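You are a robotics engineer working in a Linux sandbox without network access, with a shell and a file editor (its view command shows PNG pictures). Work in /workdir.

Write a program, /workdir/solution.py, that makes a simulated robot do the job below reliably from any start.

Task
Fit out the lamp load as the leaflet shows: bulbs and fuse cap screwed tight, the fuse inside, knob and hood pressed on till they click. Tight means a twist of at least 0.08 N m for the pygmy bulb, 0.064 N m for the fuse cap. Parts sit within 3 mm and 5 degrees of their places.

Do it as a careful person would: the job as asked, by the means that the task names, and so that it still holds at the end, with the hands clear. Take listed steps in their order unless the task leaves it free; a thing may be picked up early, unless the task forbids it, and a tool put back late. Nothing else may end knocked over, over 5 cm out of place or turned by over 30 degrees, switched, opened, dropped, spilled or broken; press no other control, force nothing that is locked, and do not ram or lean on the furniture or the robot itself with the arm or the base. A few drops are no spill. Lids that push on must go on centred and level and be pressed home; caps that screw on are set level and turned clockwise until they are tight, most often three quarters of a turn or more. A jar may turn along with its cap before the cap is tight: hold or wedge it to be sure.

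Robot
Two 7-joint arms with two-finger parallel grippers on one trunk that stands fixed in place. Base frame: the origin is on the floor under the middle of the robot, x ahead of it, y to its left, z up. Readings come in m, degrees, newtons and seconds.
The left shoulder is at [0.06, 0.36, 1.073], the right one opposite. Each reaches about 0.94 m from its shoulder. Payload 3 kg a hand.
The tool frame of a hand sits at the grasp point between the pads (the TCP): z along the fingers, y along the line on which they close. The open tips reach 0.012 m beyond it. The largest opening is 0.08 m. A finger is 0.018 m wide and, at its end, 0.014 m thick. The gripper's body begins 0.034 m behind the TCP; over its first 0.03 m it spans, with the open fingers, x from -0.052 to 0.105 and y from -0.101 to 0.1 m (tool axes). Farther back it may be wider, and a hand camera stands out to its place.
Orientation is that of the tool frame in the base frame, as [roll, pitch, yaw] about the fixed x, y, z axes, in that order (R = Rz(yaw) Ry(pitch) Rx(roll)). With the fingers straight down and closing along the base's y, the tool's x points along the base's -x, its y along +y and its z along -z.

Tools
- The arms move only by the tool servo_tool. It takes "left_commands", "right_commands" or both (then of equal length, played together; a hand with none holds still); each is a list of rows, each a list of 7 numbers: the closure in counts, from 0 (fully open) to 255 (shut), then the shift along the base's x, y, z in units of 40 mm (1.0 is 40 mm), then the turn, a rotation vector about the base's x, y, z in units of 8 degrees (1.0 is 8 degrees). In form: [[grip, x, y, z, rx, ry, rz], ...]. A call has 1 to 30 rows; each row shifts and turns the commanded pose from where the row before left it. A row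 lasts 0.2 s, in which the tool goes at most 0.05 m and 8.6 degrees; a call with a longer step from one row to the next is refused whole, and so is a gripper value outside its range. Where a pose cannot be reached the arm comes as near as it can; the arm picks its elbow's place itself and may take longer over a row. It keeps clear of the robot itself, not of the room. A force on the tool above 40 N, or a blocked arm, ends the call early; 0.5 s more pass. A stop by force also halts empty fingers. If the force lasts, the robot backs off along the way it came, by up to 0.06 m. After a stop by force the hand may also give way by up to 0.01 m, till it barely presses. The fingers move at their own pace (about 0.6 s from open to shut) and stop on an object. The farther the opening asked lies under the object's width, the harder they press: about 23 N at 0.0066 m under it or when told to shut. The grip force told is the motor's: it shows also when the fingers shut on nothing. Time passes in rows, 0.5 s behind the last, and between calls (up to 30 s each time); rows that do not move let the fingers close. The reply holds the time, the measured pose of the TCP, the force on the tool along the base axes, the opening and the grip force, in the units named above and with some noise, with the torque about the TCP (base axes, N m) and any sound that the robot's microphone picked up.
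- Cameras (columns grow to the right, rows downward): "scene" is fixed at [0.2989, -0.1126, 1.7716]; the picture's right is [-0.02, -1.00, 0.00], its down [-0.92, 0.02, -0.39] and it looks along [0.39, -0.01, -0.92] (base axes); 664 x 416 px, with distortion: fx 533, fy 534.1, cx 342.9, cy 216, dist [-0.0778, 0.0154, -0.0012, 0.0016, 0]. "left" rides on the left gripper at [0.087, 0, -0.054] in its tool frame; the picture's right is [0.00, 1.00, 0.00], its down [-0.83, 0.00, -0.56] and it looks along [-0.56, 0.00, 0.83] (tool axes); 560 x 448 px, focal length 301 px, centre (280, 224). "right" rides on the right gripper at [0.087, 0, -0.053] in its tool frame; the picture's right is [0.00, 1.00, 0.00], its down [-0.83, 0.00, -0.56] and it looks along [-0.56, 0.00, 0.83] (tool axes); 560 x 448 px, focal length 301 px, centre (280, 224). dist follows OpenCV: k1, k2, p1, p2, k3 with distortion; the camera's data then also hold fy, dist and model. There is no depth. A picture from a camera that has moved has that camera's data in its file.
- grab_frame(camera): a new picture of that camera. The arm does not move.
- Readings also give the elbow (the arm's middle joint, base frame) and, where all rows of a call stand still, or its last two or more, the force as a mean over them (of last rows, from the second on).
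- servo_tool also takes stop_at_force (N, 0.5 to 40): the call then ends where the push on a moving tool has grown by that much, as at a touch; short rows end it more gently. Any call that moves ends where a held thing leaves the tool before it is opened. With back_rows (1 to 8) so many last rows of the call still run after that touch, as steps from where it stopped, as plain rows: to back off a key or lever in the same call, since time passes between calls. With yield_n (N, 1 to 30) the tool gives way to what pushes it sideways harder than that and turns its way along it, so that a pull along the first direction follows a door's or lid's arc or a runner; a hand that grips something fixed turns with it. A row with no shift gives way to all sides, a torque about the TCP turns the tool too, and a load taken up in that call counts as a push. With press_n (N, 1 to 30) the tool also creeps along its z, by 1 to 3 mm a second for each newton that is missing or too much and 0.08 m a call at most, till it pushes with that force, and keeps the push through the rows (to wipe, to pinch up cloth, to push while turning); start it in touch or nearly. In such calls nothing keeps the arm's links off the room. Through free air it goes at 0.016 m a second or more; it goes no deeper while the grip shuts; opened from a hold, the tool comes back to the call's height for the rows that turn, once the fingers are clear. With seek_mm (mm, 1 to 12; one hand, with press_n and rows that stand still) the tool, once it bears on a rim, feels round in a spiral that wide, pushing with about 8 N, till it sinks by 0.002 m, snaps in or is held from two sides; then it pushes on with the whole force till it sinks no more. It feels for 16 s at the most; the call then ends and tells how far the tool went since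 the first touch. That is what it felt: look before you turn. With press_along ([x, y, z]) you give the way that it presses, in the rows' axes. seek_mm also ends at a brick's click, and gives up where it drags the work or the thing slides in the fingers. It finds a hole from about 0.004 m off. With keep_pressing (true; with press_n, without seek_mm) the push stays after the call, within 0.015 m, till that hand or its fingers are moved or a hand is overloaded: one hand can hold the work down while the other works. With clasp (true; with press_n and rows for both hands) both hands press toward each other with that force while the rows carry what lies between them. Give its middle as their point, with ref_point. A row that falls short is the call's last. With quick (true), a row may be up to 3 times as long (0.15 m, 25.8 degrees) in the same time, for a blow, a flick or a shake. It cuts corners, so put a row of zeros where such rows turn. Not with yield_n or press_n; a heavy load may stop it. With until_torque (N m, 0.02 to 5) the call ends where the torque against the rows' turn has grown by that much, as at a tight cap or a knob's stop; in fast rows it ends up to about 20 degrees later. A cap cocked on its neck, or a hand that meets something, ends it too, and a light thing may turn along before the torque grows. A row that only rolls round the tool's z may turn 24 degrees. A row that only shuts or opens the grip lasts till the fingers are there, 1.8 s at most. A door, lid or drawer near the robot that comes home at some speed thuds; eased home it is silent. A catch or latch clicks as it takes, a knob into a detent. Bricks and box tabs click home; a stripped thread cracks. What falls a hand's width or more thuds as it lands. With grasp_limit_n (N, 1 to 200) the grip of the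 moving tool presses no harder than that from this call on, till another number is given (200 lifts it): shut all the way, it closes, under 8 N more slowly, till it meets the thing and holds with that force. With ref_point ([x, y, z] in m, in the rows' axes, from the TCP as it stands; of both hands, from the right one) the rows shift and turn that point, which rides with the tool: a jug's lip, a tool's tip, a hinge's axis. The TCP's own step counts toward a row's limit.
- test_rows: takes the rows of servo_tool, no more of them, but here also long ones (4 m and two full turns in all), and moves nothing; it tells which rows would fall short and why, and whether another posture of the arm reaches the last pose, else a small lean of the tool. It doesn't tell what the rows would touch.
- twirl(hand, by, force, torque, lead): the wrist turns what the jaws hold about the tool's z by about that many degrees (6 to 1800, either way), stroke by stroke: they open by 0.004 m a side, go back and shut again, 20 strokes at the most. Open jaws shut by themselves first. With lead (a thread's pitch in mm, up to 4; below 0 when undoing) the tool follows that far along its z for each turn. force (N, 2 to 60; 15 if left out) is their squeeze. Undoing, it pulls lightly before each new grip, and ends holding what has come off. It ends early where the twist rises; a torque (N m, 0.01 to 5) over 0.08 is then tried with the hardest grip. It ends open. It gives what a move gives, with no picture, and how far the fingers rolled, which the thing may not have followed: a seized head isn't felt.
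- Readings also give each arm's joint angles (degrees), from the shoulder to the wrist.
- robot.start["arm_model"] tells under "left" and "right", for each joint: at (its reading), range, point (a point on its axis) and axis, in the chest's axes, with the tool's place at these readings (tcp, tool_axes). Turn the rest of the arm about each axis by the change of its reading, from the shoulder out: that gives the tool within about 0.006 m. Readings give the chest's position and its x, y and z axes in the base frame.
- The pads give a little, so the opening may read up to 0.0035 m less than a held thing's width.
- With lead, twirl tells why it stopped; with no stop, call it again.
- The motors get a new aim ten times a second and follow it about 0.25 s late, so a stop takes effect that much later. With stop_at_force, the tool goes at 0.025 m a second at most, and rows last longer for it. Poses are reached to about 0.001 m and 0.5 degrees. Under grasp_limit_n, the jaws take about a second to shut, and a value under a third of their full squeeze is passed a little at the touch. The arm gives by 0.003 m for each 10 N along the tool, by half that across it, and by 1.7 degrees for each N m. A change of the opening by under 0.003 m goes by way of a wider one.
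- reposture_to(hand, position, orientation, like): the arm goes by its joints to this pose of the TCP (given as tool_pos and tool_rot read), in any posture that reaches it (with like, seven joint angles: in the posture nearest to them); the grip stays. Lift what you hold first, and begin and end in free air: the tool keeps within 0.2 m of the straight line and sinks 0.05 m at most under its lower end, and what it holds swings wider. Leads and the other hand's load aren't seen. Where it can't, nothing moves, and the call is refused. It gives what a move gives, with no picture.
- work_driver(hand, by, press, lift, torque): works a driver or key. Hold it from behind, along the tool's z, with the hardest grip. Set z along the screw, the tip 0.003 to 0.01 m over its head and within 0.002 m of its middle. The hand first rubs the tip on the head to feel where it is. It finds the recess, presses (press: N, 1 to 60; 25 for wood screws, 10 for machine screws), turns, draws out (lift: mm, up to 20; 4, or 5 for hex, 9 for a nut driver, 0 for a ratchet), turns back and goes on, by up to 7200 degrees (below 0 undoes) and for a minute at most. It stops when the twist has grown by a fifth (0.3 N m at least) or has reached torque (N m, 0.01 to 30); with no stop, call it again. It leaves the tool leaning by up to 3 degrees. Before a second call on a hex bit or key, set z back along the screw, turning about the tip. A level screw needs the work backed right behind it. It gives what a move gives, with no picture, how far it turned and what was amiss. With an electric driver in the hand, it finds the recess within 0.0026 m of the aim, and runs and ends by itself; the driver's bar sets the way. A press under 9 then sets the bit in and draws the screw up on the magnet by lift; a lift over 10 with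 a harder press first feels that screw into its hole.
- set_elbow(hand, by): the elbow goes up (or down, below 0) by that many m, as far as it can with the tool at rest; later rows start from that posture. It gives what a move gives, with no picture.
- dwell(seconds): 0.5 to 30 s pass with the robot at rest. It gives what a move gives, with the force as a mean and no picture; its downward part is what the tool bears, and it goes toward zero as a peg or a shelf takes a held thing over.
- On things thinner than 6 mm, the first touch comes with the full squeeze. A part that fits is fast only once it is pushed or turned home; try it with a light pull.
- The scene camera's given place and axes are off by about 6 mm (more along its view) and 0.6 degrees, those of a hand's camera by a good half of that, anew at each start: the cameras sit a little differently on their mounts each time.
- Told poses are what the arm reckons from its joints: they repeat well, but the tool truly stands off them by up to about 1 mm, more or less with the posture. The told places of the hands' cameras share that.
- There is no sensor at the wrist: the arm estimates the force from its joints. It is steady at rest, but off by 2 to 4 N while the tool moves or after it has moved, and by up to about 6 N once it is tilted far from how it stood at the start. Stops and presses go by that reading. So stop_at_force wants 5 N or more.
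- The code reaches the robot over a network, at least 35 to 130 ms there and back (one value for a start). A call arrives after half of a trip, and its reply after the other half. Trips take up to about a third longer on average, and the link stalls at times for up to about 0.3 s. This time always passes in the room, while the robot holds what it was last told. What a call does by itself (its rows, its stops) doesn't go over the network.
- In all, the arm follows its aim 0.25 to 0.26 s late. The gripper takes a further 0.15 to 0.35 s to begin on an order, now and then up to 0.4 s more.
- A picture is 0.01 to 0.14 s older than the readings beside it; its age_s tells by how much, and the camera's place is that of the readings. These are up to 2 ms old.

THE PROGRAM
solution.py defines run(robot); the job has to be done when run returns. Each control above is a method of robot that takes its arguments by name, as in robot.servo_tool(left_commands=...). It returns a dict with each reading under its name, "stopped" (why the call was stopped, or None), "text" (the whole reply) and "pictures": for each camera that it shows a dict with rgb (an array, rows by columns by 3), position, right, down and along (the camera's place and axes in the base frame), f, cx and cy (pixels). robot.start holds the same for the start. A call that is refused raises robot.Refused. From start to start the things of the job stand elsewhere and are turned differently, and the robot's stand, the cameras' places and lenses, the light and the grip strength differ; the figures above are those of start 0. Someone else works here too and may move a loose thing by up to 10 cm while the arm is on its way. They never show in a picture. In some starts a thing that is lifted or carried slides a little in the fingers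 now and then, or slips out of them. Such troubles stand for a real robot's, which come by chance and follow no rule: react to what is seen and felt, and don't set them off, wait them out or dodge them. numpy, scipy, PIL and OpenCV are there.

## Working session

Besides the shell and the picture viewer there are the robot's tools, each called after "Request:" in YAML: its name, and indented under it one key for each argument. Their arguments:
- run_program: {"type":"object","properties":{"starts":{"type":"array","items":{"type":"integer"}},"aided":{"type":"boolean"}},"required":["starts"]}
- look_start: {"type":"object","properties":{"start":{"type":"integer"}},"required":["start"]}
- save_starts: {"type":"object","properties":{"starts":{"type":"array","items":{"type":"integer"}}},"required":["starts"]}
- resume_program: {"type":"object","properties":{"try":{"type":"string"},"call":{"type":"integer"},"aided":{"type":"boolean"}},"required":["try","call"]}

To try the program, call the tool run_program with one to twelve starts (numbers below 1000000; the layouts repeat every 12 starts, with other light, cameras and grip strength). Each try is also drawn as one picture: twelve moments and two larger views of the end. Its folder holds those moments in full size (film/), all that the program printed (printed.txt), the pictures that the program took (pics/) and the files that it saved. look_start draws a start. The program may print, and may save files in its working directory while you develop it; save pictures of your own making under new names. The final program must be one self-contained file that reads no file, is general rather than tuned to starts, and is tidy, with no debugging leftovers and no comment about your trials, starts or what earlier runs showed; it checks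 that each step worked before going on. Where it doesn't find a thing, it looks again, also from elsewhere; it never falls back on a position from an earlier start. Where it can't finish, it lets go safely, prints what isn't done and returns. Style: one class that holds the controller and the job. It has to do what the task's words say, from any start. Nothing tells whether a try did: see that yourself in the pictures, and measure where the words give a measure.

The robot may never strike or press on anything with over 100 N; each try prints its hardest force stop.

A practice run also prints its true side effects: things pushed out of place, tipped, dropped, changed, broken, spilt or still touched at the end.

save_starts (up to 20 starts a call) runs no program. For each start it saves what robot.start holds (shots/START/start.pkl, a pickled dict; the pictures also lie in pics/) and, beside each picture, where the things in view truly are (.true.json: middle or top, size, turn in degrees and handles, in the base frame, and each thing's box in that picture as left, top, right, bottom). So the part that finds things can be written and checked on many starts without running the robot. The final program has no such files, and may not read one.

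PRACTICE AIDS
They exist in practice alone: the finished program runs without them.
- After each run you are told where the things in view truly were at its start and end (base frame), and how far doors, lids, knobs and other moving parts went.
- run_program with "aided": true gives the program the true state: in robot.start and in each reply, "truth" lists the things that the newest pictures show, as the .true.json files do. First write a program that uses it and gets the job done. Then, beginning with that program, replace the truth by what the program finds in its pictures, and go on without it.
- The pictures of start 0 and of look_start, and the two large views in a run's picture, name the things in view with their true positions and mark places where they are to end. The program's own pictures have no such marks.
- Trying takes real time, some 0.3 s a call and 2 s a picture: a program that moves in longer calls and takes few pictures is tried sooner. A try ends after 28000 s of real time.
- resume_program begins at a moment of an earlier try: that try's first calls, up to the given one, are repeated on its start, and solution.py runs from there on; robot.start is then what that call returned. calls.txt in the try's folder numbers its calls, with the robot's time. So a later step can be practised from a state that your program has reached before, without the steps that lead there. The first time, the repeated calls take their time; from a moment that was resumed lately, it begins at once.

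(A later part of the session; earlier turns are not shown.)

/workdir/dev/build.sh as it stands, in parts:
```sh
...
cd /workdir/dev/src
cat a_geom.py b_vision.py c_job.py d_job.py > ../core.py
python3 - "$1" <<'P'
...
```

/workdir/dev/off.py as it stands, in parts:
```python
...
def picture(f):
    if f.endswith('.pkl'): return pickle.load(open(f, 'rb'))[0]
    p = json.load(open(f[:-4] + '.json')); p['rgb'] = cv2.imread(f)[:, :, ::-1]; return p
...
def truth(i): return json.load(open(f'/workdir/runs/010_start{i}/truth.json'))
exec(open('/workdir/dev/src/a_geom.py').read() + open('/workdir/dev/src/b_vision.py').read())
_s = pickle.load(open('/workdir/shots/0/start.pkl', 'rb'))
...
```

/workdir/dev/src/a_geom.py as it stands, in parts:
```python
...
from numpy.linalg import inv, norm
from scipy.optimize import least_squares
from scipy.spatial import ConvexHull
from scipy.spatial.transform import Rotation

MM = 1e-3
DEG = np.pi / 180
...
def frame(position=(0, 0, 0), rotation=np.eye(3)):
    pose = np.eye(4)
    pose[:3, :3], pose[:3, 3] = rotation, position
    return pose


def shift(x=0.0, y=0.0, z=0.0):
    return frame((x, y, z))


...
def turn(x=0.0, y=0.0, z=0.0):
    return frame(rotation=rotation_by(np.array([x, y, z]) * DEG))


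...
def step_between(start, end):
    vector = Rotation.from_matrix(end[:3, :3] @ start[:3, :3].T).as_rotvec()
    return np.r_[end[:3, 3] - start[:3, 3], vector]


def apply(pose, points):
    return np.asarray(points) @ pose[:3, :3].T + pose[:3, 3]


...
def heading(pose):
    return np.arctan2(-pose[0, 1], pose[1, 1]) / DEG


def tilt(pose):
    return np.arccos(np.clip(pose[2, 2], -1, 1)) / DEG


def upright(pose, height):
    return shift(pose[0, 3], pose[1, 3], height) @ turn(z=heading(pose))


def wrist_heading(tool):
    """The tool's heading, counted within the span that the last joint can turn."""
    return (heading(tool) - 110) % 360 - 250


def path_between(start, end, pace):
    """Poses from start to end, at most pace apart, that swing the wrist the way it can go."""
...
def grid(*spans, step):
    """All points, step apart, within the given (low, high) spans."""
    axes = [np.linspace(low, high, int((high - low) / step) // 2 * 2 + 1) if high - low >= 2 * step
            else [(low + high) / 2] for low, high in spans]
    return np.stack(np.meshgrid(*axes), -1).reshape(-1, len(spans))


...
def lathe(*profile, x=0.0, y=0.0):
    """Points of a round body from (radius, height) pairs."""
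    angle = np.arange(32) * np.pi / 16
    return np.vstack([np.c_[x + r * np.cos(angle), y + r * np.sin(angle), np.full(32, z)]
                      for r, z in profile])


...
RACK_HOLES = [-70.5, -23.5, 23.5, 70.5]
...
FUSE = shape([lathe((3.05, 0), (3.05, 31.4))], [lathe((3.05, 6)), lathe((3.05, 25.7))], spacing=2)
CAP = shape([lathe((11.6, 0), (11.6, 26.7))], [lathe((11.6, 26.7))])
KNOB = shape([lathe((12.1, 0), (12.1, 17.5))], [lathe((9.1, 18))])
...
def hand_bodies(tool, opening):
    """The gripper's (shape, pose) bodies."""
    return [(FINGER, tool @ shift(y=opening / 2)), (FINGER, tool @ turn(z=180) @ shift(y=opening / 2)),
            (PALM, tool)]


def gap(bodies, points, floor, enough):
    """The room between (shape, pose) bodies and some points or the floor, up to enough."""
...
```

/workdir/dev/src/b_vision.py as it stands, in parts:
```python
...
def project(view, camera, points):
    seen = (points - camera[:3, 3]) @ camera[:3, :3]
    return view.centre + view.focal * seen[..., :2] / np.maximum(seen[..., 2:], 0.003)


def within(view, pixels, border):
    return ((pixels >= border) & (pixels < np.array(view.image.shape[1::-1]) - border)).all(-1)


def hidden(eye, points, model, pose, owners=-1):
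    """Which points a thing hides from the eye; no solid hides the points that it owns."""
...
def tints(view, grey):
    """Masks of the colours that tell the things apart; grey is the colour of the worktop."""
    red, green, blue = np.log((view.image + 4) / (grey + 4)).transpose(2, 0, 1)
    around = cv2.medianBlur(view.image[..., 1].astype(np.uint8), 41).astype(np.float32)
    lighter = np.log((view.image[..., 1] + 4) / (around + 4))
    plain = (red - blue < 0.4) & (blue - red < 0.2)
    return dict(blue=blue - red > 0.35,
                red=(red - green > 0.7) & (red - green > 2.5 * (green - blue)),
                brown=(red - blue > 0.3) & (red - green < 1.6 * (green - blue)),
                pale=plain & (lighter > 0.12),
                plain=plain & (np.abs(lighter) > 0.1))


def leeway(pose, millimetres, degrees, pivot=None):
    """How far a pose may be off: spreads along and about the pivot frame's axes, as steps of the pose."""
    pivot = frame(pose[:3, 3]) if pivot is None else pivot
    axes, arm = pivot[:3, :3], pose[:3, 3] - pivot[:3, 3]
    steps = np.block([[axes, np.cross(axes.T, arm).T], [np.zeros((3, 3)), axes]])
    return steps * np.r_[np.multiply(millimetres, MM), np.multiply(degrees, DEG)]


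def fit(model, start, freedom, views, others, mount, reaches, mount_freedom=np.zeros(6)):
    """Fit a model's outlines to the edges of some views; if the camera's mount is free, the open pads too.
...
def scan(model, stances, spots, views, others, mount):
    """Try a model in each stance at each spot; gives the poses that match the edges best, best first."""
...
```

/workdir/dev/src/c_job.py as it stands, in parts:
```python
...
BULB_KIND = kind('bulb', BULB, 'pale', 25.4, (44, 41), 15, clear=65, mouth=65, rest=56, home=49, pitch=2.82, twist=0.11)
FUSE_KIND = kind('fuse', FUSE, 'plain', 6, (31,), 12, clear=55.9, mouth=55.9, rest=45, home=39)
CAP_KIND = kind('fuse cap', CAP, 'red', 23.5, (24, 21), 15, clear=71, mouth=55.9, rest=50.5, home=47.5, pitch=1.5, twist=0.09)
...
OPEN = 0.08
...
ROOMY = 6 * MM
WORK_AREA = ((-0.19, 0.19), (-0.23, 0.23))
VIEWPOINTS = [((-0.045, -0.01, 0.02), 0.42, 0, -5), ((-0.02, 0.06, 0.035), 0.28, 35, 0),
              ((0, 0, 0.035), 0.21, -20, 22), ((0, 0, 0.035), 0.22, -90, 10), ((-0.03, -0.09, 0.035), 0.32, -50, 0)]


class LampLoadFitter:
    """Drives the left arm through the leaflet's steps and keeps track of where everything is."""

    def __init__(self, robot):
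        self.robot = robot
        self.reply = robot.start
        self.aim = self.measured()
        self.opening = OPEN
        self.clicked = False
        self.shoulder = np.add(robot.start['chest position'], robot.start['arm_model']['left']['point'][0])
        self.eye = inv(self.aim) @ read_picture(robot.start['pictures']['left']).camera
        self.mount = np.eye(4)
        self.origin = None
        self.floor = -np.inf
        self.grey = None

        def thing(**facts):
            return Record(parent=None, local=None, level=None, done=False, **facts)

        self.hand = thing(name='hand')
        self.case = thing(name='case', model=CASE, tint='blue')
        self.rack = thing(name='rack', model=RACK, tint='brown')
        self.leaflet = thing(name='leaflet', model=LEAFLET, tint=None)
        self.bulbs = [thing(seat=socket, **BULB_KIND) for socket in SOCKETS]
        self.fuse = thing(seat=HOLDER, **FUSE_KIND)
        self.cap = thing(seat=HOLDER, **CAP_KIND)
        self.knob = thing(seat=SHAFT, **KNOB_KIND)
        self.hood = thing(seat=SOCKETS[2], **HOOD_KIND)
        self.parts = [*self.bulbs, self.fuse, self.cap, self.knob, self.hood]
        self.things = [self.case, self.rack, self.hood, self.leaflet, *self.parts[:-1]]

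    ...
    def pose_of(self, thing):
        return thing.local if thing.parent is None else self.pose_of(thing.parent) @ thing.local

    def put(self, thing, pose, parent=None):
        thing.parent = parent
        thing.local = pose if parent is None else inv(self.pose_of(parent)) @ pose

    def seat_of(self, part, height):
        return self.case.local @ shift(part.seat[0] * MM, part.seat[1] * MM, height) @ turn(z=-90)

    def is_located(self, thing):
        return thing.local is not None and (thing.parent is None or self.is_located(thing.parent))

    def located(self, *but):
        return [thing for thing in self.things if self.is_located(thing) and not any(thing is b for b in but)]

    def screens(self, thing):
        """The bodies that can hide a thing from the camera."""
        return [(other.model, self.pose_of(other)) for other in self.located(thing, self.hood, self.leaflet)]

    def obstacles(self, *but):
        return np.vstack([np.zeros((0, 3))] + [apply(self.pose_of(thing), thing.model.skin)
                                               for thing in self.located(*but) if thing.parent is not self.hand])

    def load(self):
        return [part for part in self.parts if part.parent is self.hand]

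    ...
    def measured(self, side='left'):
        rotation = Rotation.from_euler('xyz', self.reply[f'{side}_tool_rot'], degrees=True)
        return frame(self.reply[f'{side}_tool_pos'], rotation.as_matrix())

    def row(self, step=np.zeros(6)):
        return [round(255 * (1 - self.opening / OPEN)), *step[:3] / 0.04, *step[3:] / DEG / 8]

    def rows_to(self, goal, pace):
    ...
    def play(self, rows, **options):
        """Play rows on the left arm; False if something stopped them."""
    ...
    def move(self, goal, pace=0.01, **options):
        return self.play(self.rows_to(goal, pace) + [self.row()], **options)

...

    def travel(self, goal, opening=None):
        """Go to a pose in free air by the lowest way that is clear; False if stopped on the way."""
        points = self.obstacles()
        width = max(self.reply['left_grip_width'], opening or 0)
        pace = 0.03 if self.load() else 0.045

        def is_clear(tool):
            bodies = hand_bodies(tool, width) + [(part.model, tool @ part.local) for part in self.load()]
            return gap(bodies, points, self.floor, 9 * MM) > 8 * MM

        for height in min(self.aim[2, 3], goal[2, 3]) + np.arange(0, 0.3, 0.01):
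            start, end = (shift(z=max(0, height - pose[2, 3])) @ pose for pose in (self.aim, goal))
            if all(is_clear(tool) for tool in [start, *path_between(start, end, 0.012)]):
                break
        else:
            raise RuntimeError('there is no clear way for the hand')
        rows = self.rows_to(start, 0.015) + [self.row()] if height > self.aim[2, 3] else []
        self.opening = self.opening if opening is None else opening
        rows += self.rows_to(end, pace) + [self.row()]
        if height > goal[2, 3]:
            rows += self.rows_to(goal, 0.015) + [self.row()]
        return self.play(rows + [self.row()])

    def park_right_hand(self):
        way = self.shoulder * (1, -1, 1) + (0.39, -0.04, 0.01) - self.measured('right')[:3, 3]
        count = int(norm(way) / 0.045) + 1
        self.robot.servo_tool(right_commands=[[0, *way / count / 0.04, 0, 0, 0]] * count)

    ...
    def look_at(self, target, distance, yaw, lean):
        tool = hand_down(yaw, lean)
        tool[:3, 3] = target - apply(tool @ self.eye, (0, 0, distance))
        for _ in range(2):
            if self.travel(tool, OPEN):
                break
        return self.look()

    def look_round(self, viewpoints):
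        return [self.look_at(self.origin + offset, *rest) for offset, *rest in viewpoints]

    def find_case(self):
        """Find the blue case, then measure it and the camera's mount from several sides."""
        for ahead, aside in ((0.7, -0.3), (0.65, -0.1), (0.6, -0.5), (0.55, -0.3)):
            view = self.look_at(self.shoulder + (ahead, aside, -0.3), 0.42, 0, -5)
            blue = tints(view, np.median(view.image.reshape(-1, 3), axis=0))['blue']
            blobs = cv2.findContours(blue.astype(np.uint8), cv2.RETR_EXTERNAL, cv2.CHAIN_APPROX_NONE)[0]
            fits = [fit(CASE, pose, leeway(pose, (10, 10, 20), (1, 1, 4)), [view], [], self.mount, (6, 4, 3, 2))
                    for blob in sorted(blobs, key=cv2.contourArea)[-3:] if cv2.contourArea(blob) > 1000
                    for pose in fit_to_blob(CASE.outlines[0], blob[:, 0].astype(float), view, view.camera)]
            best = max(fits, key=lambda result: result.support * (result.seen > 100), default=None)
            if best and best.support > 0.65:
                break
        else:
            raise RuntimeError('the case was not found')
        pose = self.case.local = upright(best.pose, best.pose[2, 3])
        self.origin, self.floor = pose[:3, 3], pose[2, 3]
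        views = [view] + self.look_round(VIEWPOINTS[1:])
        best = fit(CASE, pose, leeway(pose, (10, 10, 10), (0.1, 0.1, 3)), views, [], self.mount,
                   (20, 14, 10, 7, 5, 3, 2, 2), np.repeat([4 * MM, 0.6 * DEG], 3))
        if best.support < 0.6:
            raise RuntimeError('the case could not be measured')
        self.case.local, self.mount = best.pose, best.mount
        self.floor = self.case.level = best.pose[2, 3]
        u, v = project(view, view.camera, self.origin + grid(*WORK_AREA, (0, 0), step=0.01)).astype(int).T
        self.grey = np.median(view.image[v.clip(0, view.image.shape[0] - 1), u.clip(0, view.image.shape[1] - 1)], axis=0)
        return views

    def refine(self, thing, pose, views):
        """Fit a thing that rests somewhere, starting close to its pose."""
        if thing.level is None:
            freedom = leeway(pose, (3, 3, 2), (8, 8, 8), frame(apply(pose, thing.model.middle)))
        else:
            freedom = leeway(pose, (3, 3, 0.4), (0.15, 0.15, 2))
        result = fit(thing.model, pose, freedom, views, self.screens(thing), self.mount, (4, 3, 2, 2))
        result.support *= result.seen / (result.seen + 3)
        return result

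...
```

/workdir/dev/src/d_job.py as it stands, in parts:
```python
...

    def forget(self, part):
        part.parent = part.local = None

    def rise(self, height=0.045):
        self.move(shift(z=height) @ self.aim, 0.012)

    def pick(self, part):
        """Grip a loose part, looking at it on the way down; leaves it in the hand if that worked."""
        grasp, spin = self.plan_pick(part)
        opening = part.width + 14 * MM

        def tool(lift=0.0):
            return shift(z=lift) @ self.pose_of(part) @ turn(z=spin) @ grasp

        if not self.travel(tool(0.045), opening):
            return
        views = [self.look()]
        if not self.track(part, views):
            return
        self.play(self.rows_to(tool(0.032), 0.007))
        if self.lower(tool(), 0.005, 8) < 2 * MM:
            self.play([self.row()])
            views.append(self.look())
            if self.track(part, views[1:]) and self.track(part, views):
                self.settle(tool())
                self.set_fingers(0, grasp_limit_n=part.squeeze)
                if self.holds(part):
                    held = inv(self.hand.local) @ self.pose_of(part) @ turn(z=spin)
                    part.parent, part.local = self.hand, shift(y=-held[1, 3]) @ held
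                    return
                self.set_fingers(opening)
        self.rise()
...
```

View /workdir/pics/fallen.png

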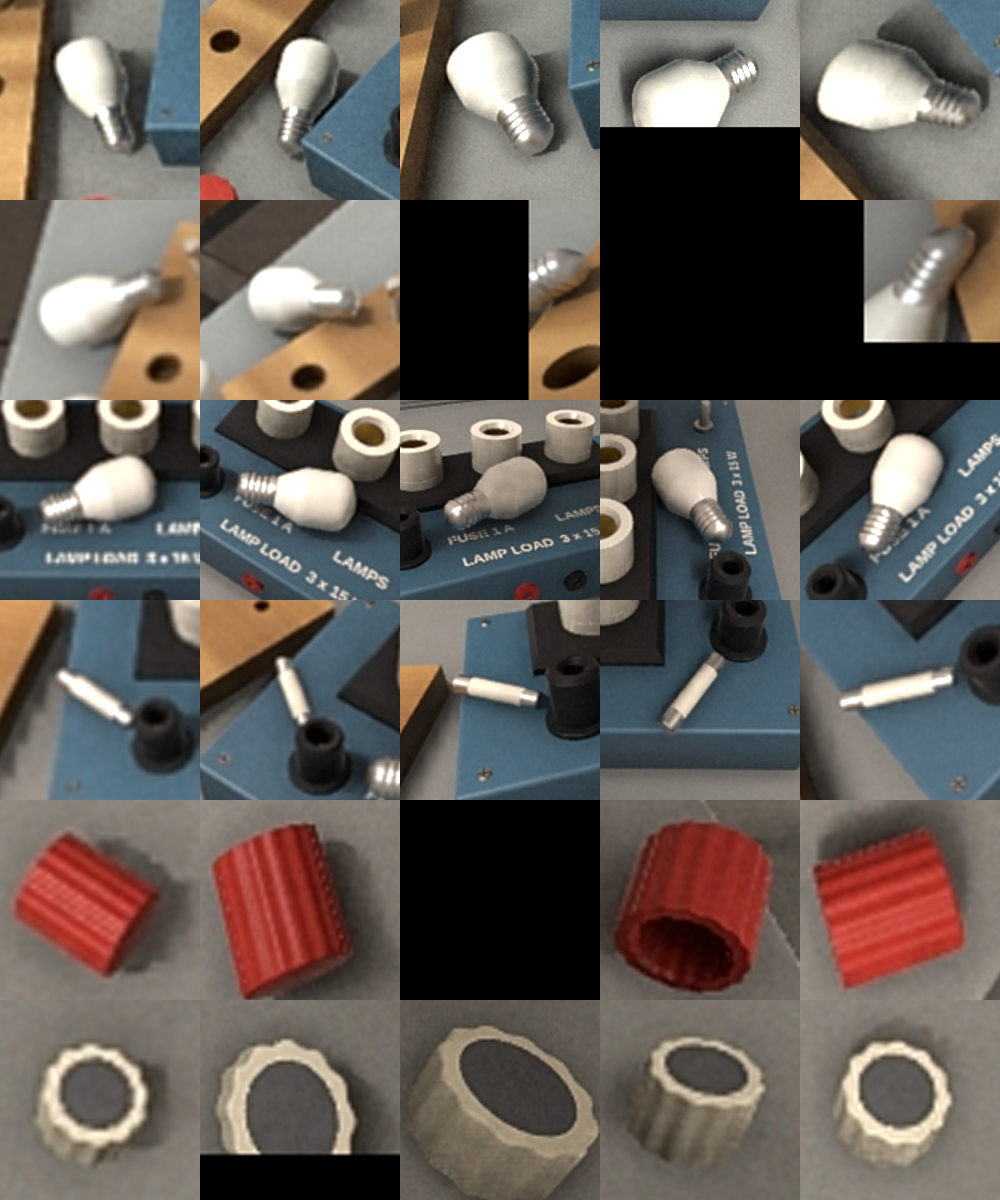

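```bash
cd /workdir/dev; mkdir -p old; cp -r src old/src_v1; python3 - <<'E'
import re
def sub(path, old, new):
    s = open(path).read(); assert s.count(old) == 1, (path, old[:50], s.count(old)); open(path, 'w').write(s.replace(old, new))
def between(path, start, end, new):
    s = open(path).read(); i = s.index(start); j = s.index(end, i) if end else len(s); open(path, 'w').write(s[:i] + new + s[j:])
A, B, C, D = ('src/' + n for n in ('a_geom.py', 'b_vision.py', 'c_job.py', 'd_job.py'))
sub(A, "from scipy.optimize import least_squares\nfrom scipy.spatial import ConvexHull\n", "from scipy.ndimage import maximum_filter1d\nfrom scipy.optimize import least_squares\nfrom scipy.spatial import ConvexHull, cKDTree\n")
between(A, "def upright(", "def wrist_heading", '''def at_height(pose, height):
    return shift(z=height - pose[2, 3]) @ pose


def resting(pose, stance):
    """A stance, which is a height and a tilt about y, at the place and heading of a pose."""
    return shift(*pose[:2, 3]) @ turn(z=heading(pose)) @ stance


def unrolled(pose):
    """The same pose of a round thing, with its y axis level."""
    return frame(pose[:3, 3]) @ turn(z=np.arctan2(pose[1, 2], pose[0, 2]) / DEG) @ turn(y=tilt(pose))


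def is_near(pose, other, distance, degrees):
    step = step_between(pose, other)
    return norm(step[:3]) < distance and norm(step[3:]) < degrees * DEG


''')
sub(A, "[lathe((11.6, 26.7))])", "[lathe((11.6, 26.7)), lathe((11.6, 0)), lathe((8.3, 0))])")
sub(B, """                pale=plain & (lighter > 0.12),
                plain=plain & (np.abs(lighter) > 0.1))""", """                pale=plain & (lighter > 0.12))""")
sub(C, "FUSE, 'plain'", "FUSE, 'pale'")
sub(C, "WORK_AREA = ((-0.19, 0.19), (-0.23, 0.23))", "WORK_AREA = ((-0.19, 0.19), (-0.28, 0.24))\nSPARE_AREA = ((-0.125, -0.085), (-0.16, 0.16))")
sub(C, "(-0.03, -0.09, 0.035), 0.32, -50, 0)]\n", """(-0.03, -0.09, 0.035), 0.32, -50, 0)]
OTHER_VIEWPOINTS = [((0.07, 0.12, 0.02), 0.3, -10, 18), ((0.05, 0.1, 0.02), 0.3, -100, 0), ((-0.08, 0.13, 0.02), 0.28, 30, -5),
                    ((-0.1, -0.05, 0.02), 0.28, 0, -15), ((0.02, -0.13, 0.02), 0.33, -40, 15)]
TUMBLES = [turn(z=yaw) @ turn(y=lean) for lean in (0, 12, 60, 75, 90, 105, 120, 180)
           for yaw in np.linspace(0, 360, int(36 * np.sin(lean * DEG)) or 1, endpoint=False)]
""")
sub(C, "        self.clicked = False\n", "        self.clicked = False\n        self.mishaps = []\n")
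sub(C, "level=None, done=False", "stance=None, done=False")
sub(C, "    def seat_of(", '''    def forget(self, thing):
        thing.parent = thing.local = None

    def seat_of(''')
sub(D, '''    def forget(self, part):
        part.parent = part.local = None

''', '')
between(C, "    def travel(", "    def park_right_hand", '''    def rise(self, height=0.045):
        self.move(shift(z=height) @ self.aim, 0.012)

    def clear_way(self, goal, width):
        """Poses from here to over the goal, each as low as keeps the hand and its load clear."""
        points, heights = self.obstacles(), []
        way = [self.aim, *path_between(self.aim, goal, 0.02)]
        for tool in way:
            while gap(hand_bodies(tool, width) + [(part.model, tool @ part.local) for part in self.load()],
                      points, self.floor, 0.012) < 0.011:
                tool = shift(z=0.004) @ tool
            heights.append(tool[2, 3])
        stride = 1 if self.load() else 2
        heights = maximum_filter1d(heights, 2 * stride + 1)
        heights = np.minimum(np.maximum.accumulate(heights), np.maximum.accumulate(heights[::-1])[::-1])
        return [at_height(way[k], heights[k]) for k in (*range(0, len(way) - 1, stride), -1)]

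    def travel(self, goal, opening=None):
        """Go to a pose in free air; False if it wasn't reached."""
        start, *way = self.clear_way(goal, max(self.reply['left_grip_width'], opening or 0))
        rows = self.rows_to(start, 0.015) + [self.row()]
        self.opening = self.opening if opening is None else opening
        for pose in way:
            rows += self.rows_to(pose, 0.03 if self.load() else 0.048)
        rows += [self.row()] + self.rows_to(goal, 0.015) + [self.row()] * 2
        return self.play(rows) and is_near(self.measured(), goal, 5 * MM, 3)

''')
sub(D, '''    def rise(self, height=0.045):
        self.move(shift(z=height) @ self.aim, 0.012)

''', '')
sub(C, "if self.travel(tool, OPEN):", "if self.travel(tool, None if self.load() else OPEN):")
sub(C, "upright(best.pose, best.pose[2, 3])", "resting(best.pose, shift(z=best.pose[2, 3]))")
sub(C, "        self.floor = self.case.level = best.pose[2, 3]\n", "        self.origin = best.pose[:3, 3]\n        self.floor = self.origin[2]\n        self.case.stance = shift(z=self.floor)\n")
between(C, "    def refine(", None, '''    def refine(self, thing, pose, views, tumbled=False):
        """Fit a thing that rests somewhere, starting close to its pose."""
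        middle = frame(apply(pose, thing.model.middle))
        freedom = leeway(pose, *(((3, 3, 3), (8, 8, 8)) if tumbled else ((3, 3, 0.4), (0.15, 0.15, 2))), middle)
        result = fit(thing.model, pose, freedom, views, self.screens(thing), self.mount, (4, 4, 3, 2, 2)[not tumbled:])
        result.support *= result.seen / (result.seen + 3)
        return result

    def track(self, thing, views):
        """Follow a thing that should be about where it was; False if it isn't seen there."""
        if not self.is_located(thing):
            return False
        pose = resting(self.pose_of(thing), thing.stance)
        step = 2 * min(norm(view.camera[:3, 3] - pose[:3, 3]) / view.focal for view in views)
        spots = pose[:3, 3] + grid((-4 * MM, 4 * MM), (-4 * MM, 4 * MM), (0, 0), step=min(step, 2 * MM))
        guess = scan(thing.model, [frame(rotation=pose[:3, :3])], spots, views, self.screens(thing), self.mount)[0]
        best, other = self.refine(thing, pose, views), self.refine(thing, guess, views)
        best = other if other.support > best.support + 0.03 else best
        if best.support > 0.45:
            self.put(thing, best.pose, thing.parent)
        return best.support > 0.45

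    def tinted(self, thing, spots, views, slack):
        """For each view and spot: 1 if the thing's colour shows there, -1 if not, 0 if out of the picture."""
        votes = np.zeros((len(views), len(spots)))
        for vote, view in zip(votes, views):
            mask = cv2.dilate(tints(view, self.grey)[thing.tint].astype(np.uint8), np.ones((slack, slack)))
            pixels = project(view, view.camera @ self.mount, spots)
            seen = within(view, pixels, 1)
            vote[seen] = 2.0 * mask[tuple(pixels[seen].astype(int).T[::-1])] - 1
        return votes

    def strays(self, part, views):
        """Clumps of spots, clear of all known things, that show a part's colour from all sides."""
        spots = self.origin + grid(*WORK_AREA, (0.003, 0.09), step=2.5 * MM)
        votes = self.tinted(part, spots, views, 3)
        keep = (votes > 0).sum(0) > 1
        keep[keep] = cKDTree(self.obstacles()).query(spots[keep])[0] > 0.3 * part.width
        spots, votes = spots[keep], votes[:, keep]
        for (vote, view), body in product(zip(votes, views), self.screens(part)):
            vote[hidden(view.camera[:3, 3], spots, *body)] = 0
        weights = np.maximum((votes > 0).sum(0) - 2 * (votes < 0).sum(0) - 1, 0)
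        for _ in range(6):
            spots, weights = spots[weights > 0], weights[weights > 0]
            if len(spots):
                cells = np.unique(np.round(spots / 0.012), axis=0, return_inverse=True)[1].ravel()
                near = norm(spots - spots[cells == np.bincount(cells, weights ** 2).argmax()].mean(0), axis=1) < 0.02
                yield spots[near]
                weights[near] = 0

    def likely_places(self, thing, views):
        """Where to try a thing, the likeliest first: (trust, spots, stances, what it would rest on)."""
        if thing is self.leaflet:
            spots = self.origin + grid((-0.2, 0.15), (-0.3, -0.18), (0, 0), step=3 * MM)
            yield 0, spots, [turn(z=yaw) for yaw in range(-9, 10, 3)], None
            return
        if thing.name in ('bulb', 'fuse') and self.is_located(self.rack):
            for hole in sorted(apply(self.rack.local, [(hole * MM, 0, 0) for hole in RACK_HOLES]), key=norm):
                spot = np.array([(*hole[:2], self.floor + 4 * MM)])
                if all(norm(self.pose_of(other)[:3, 3] - spot) > 0.01 for other in self.located()):
                    yield 0.2, spot, [np.eye(4)], self.rack
        if thing.name not in ('bulb', 'fuse'):
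            spots = self.origin + grid(*WORK_AREA, (0, 0), step=2.5 * MM)
            votes = self.tinted(thing, spots + (0, 0, thing.model.middle[2]), views, 13)
            stances = [turn(z=yaw) for yaw in range(0, dict(case=360, rack=180, hood=180).get(thing.name, 1), 4)]
            stances += [shift(z=thing.model.size[2]) @ turn(y=180)] * (thing is self.cap or thing is self.knob)
            yield 0.05, spots[(votes > 0).sum(0) > 1.5 * (votes < 0).sum(0)], stances, None
        if thing is self.case or thing is self.rack:
            return
        seats = [self.seat_of(thing, height) for height in np.arange(thing.home, thing.rest + 3 * MM, MM)]
        yield 0, np.array(seats)[:, :3, 3], [frame(rotation=seats[0][:3, :3])], self.case
        for spots in self.strays(thing, views) if thing is not self.hood else []:
            yield -0.05, spots, [stance @ frame(-thing.model.middle) for stance in TUMBLES], None

    def search(self, thing, views):
        """Look for a thing all over the work area, however it may have come to rest."""
        self.forget(thing)
        score, found = 0.5, None
        for trust, spots, stances, parent in self.likely_places(thing, views):
            fits = [self.refine(thing, pose, views, trust < 0)
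                    for pose in scan(thing.model, stances, spots, views, self.screens(thing), self.mount)[:6]]
            best = max(fits, key=lambda result: result.support * np.sqrt(result.seen), default=None)
            if best and best.support > 0.45 and best.support + trust > score:
                score, found = best.support + trust, (best.pose, parent)
                if tilt(best.pose) > 3:
                    found = unrolled(best.pose), parent
                thing.stance = shift(z=best.pose[2, 3]) @ turn(y=tilt(best.pose) * (tilt(best.pose) > 3))
            if score > 0.8:
                break
        if found:
            self.put(thing, *found)

    def survey(self, views=None):
        """Bring the places of the loose things up to date; look from all sides if one has moved."""
        def is_loose(thing):
            return not thing.done and not (thing.parent and self.is_located(thing))

        if views is None:
            views = self.look_round(VIEWPOINTS[:1])
            if all(self.track(thing, views) for thing in self.things if is_loose(thing) and thing is not self.leaflet):
                return
            views += self.look_round(VIEWPOINTS[1:])
        for again in (False, True):
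            for thing in self.things:
                if is_loose(thing) and not self.track(thing, views):
                    self.forget(thing)
                    if thing is self.case or thing is self.rack:
                        self.search(thing, views)
                if not self.is_located(self.case):
                    break
            else:
                for thing in self.things[2:]:
                    if not thing.done and not self.is_located(thing):
                        self.search(thing, views)
            if again or all(self.is_located(thing) for thing in self.things if thing is not self.leaflet):
                break
            views = self.look_round(OTHER_VIEWPOINTS)
        if not self.is_located(self.case):
            raise RuntimeError('the case was lost from sight')
''')
E
grep -h "^ search" ../runs/02[02]_start*/log.txt | awk '{n=$2; if ($3=="cap") {n="cap"; $3=""}; print n, $0}' | python3 -c "
import sys,re,collections
d=collections.defaultdict(list)
for l in sys.stdin:
    if 'True' in l: d[l.split()[0]].append(max(float(x) for x in re.findall(r' (\d\.\d\d)/',l)))
for k,v in d.items(): print(k, sorted(v)[:12], len(v))"
```

```text
rack [0.74, 0.76, 0.77, 0.77, 0.77, 0.79, 0.79, 0.81, 0.81, 0.82, 0.83, 0.84] 16
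hood [0.83, 0.83, 0.83, 0.84, 0.84, 0.85, 0.85, 0.86, 0.86, 0.87, 0.88, 0.88] 18
leaflet [0.51, 0.51, 0.52, 0.54, 0.55, 0.55, 0.55, 0.55, 0.56, 0.56, 0.58, 0.6] 16
bulb [0.78, 0.8, 0.81, 0.82, 0.83, 0.83, 0.84, 0.84, 0.84, 0.85, 0.85, 0.86] 48
fuse [0.64, 0.69, 0.69, 0.71, 0.73, 0.73, 0.73, 0.74, 0.75, 0.76, 0.76, 0.76] 16
cap [0.9, 0.91, 0.91, 0.92, 0.93, 0.93, 0.93, 0.93, 0.93, 0.93, 0.93, 0.94] 18
knob [0.84, 0.86, 0.87, 0.88, 0.88, 0.89, 0.89, 0.89, 0.9, 0.91, 0.91, 0.91] 16
```

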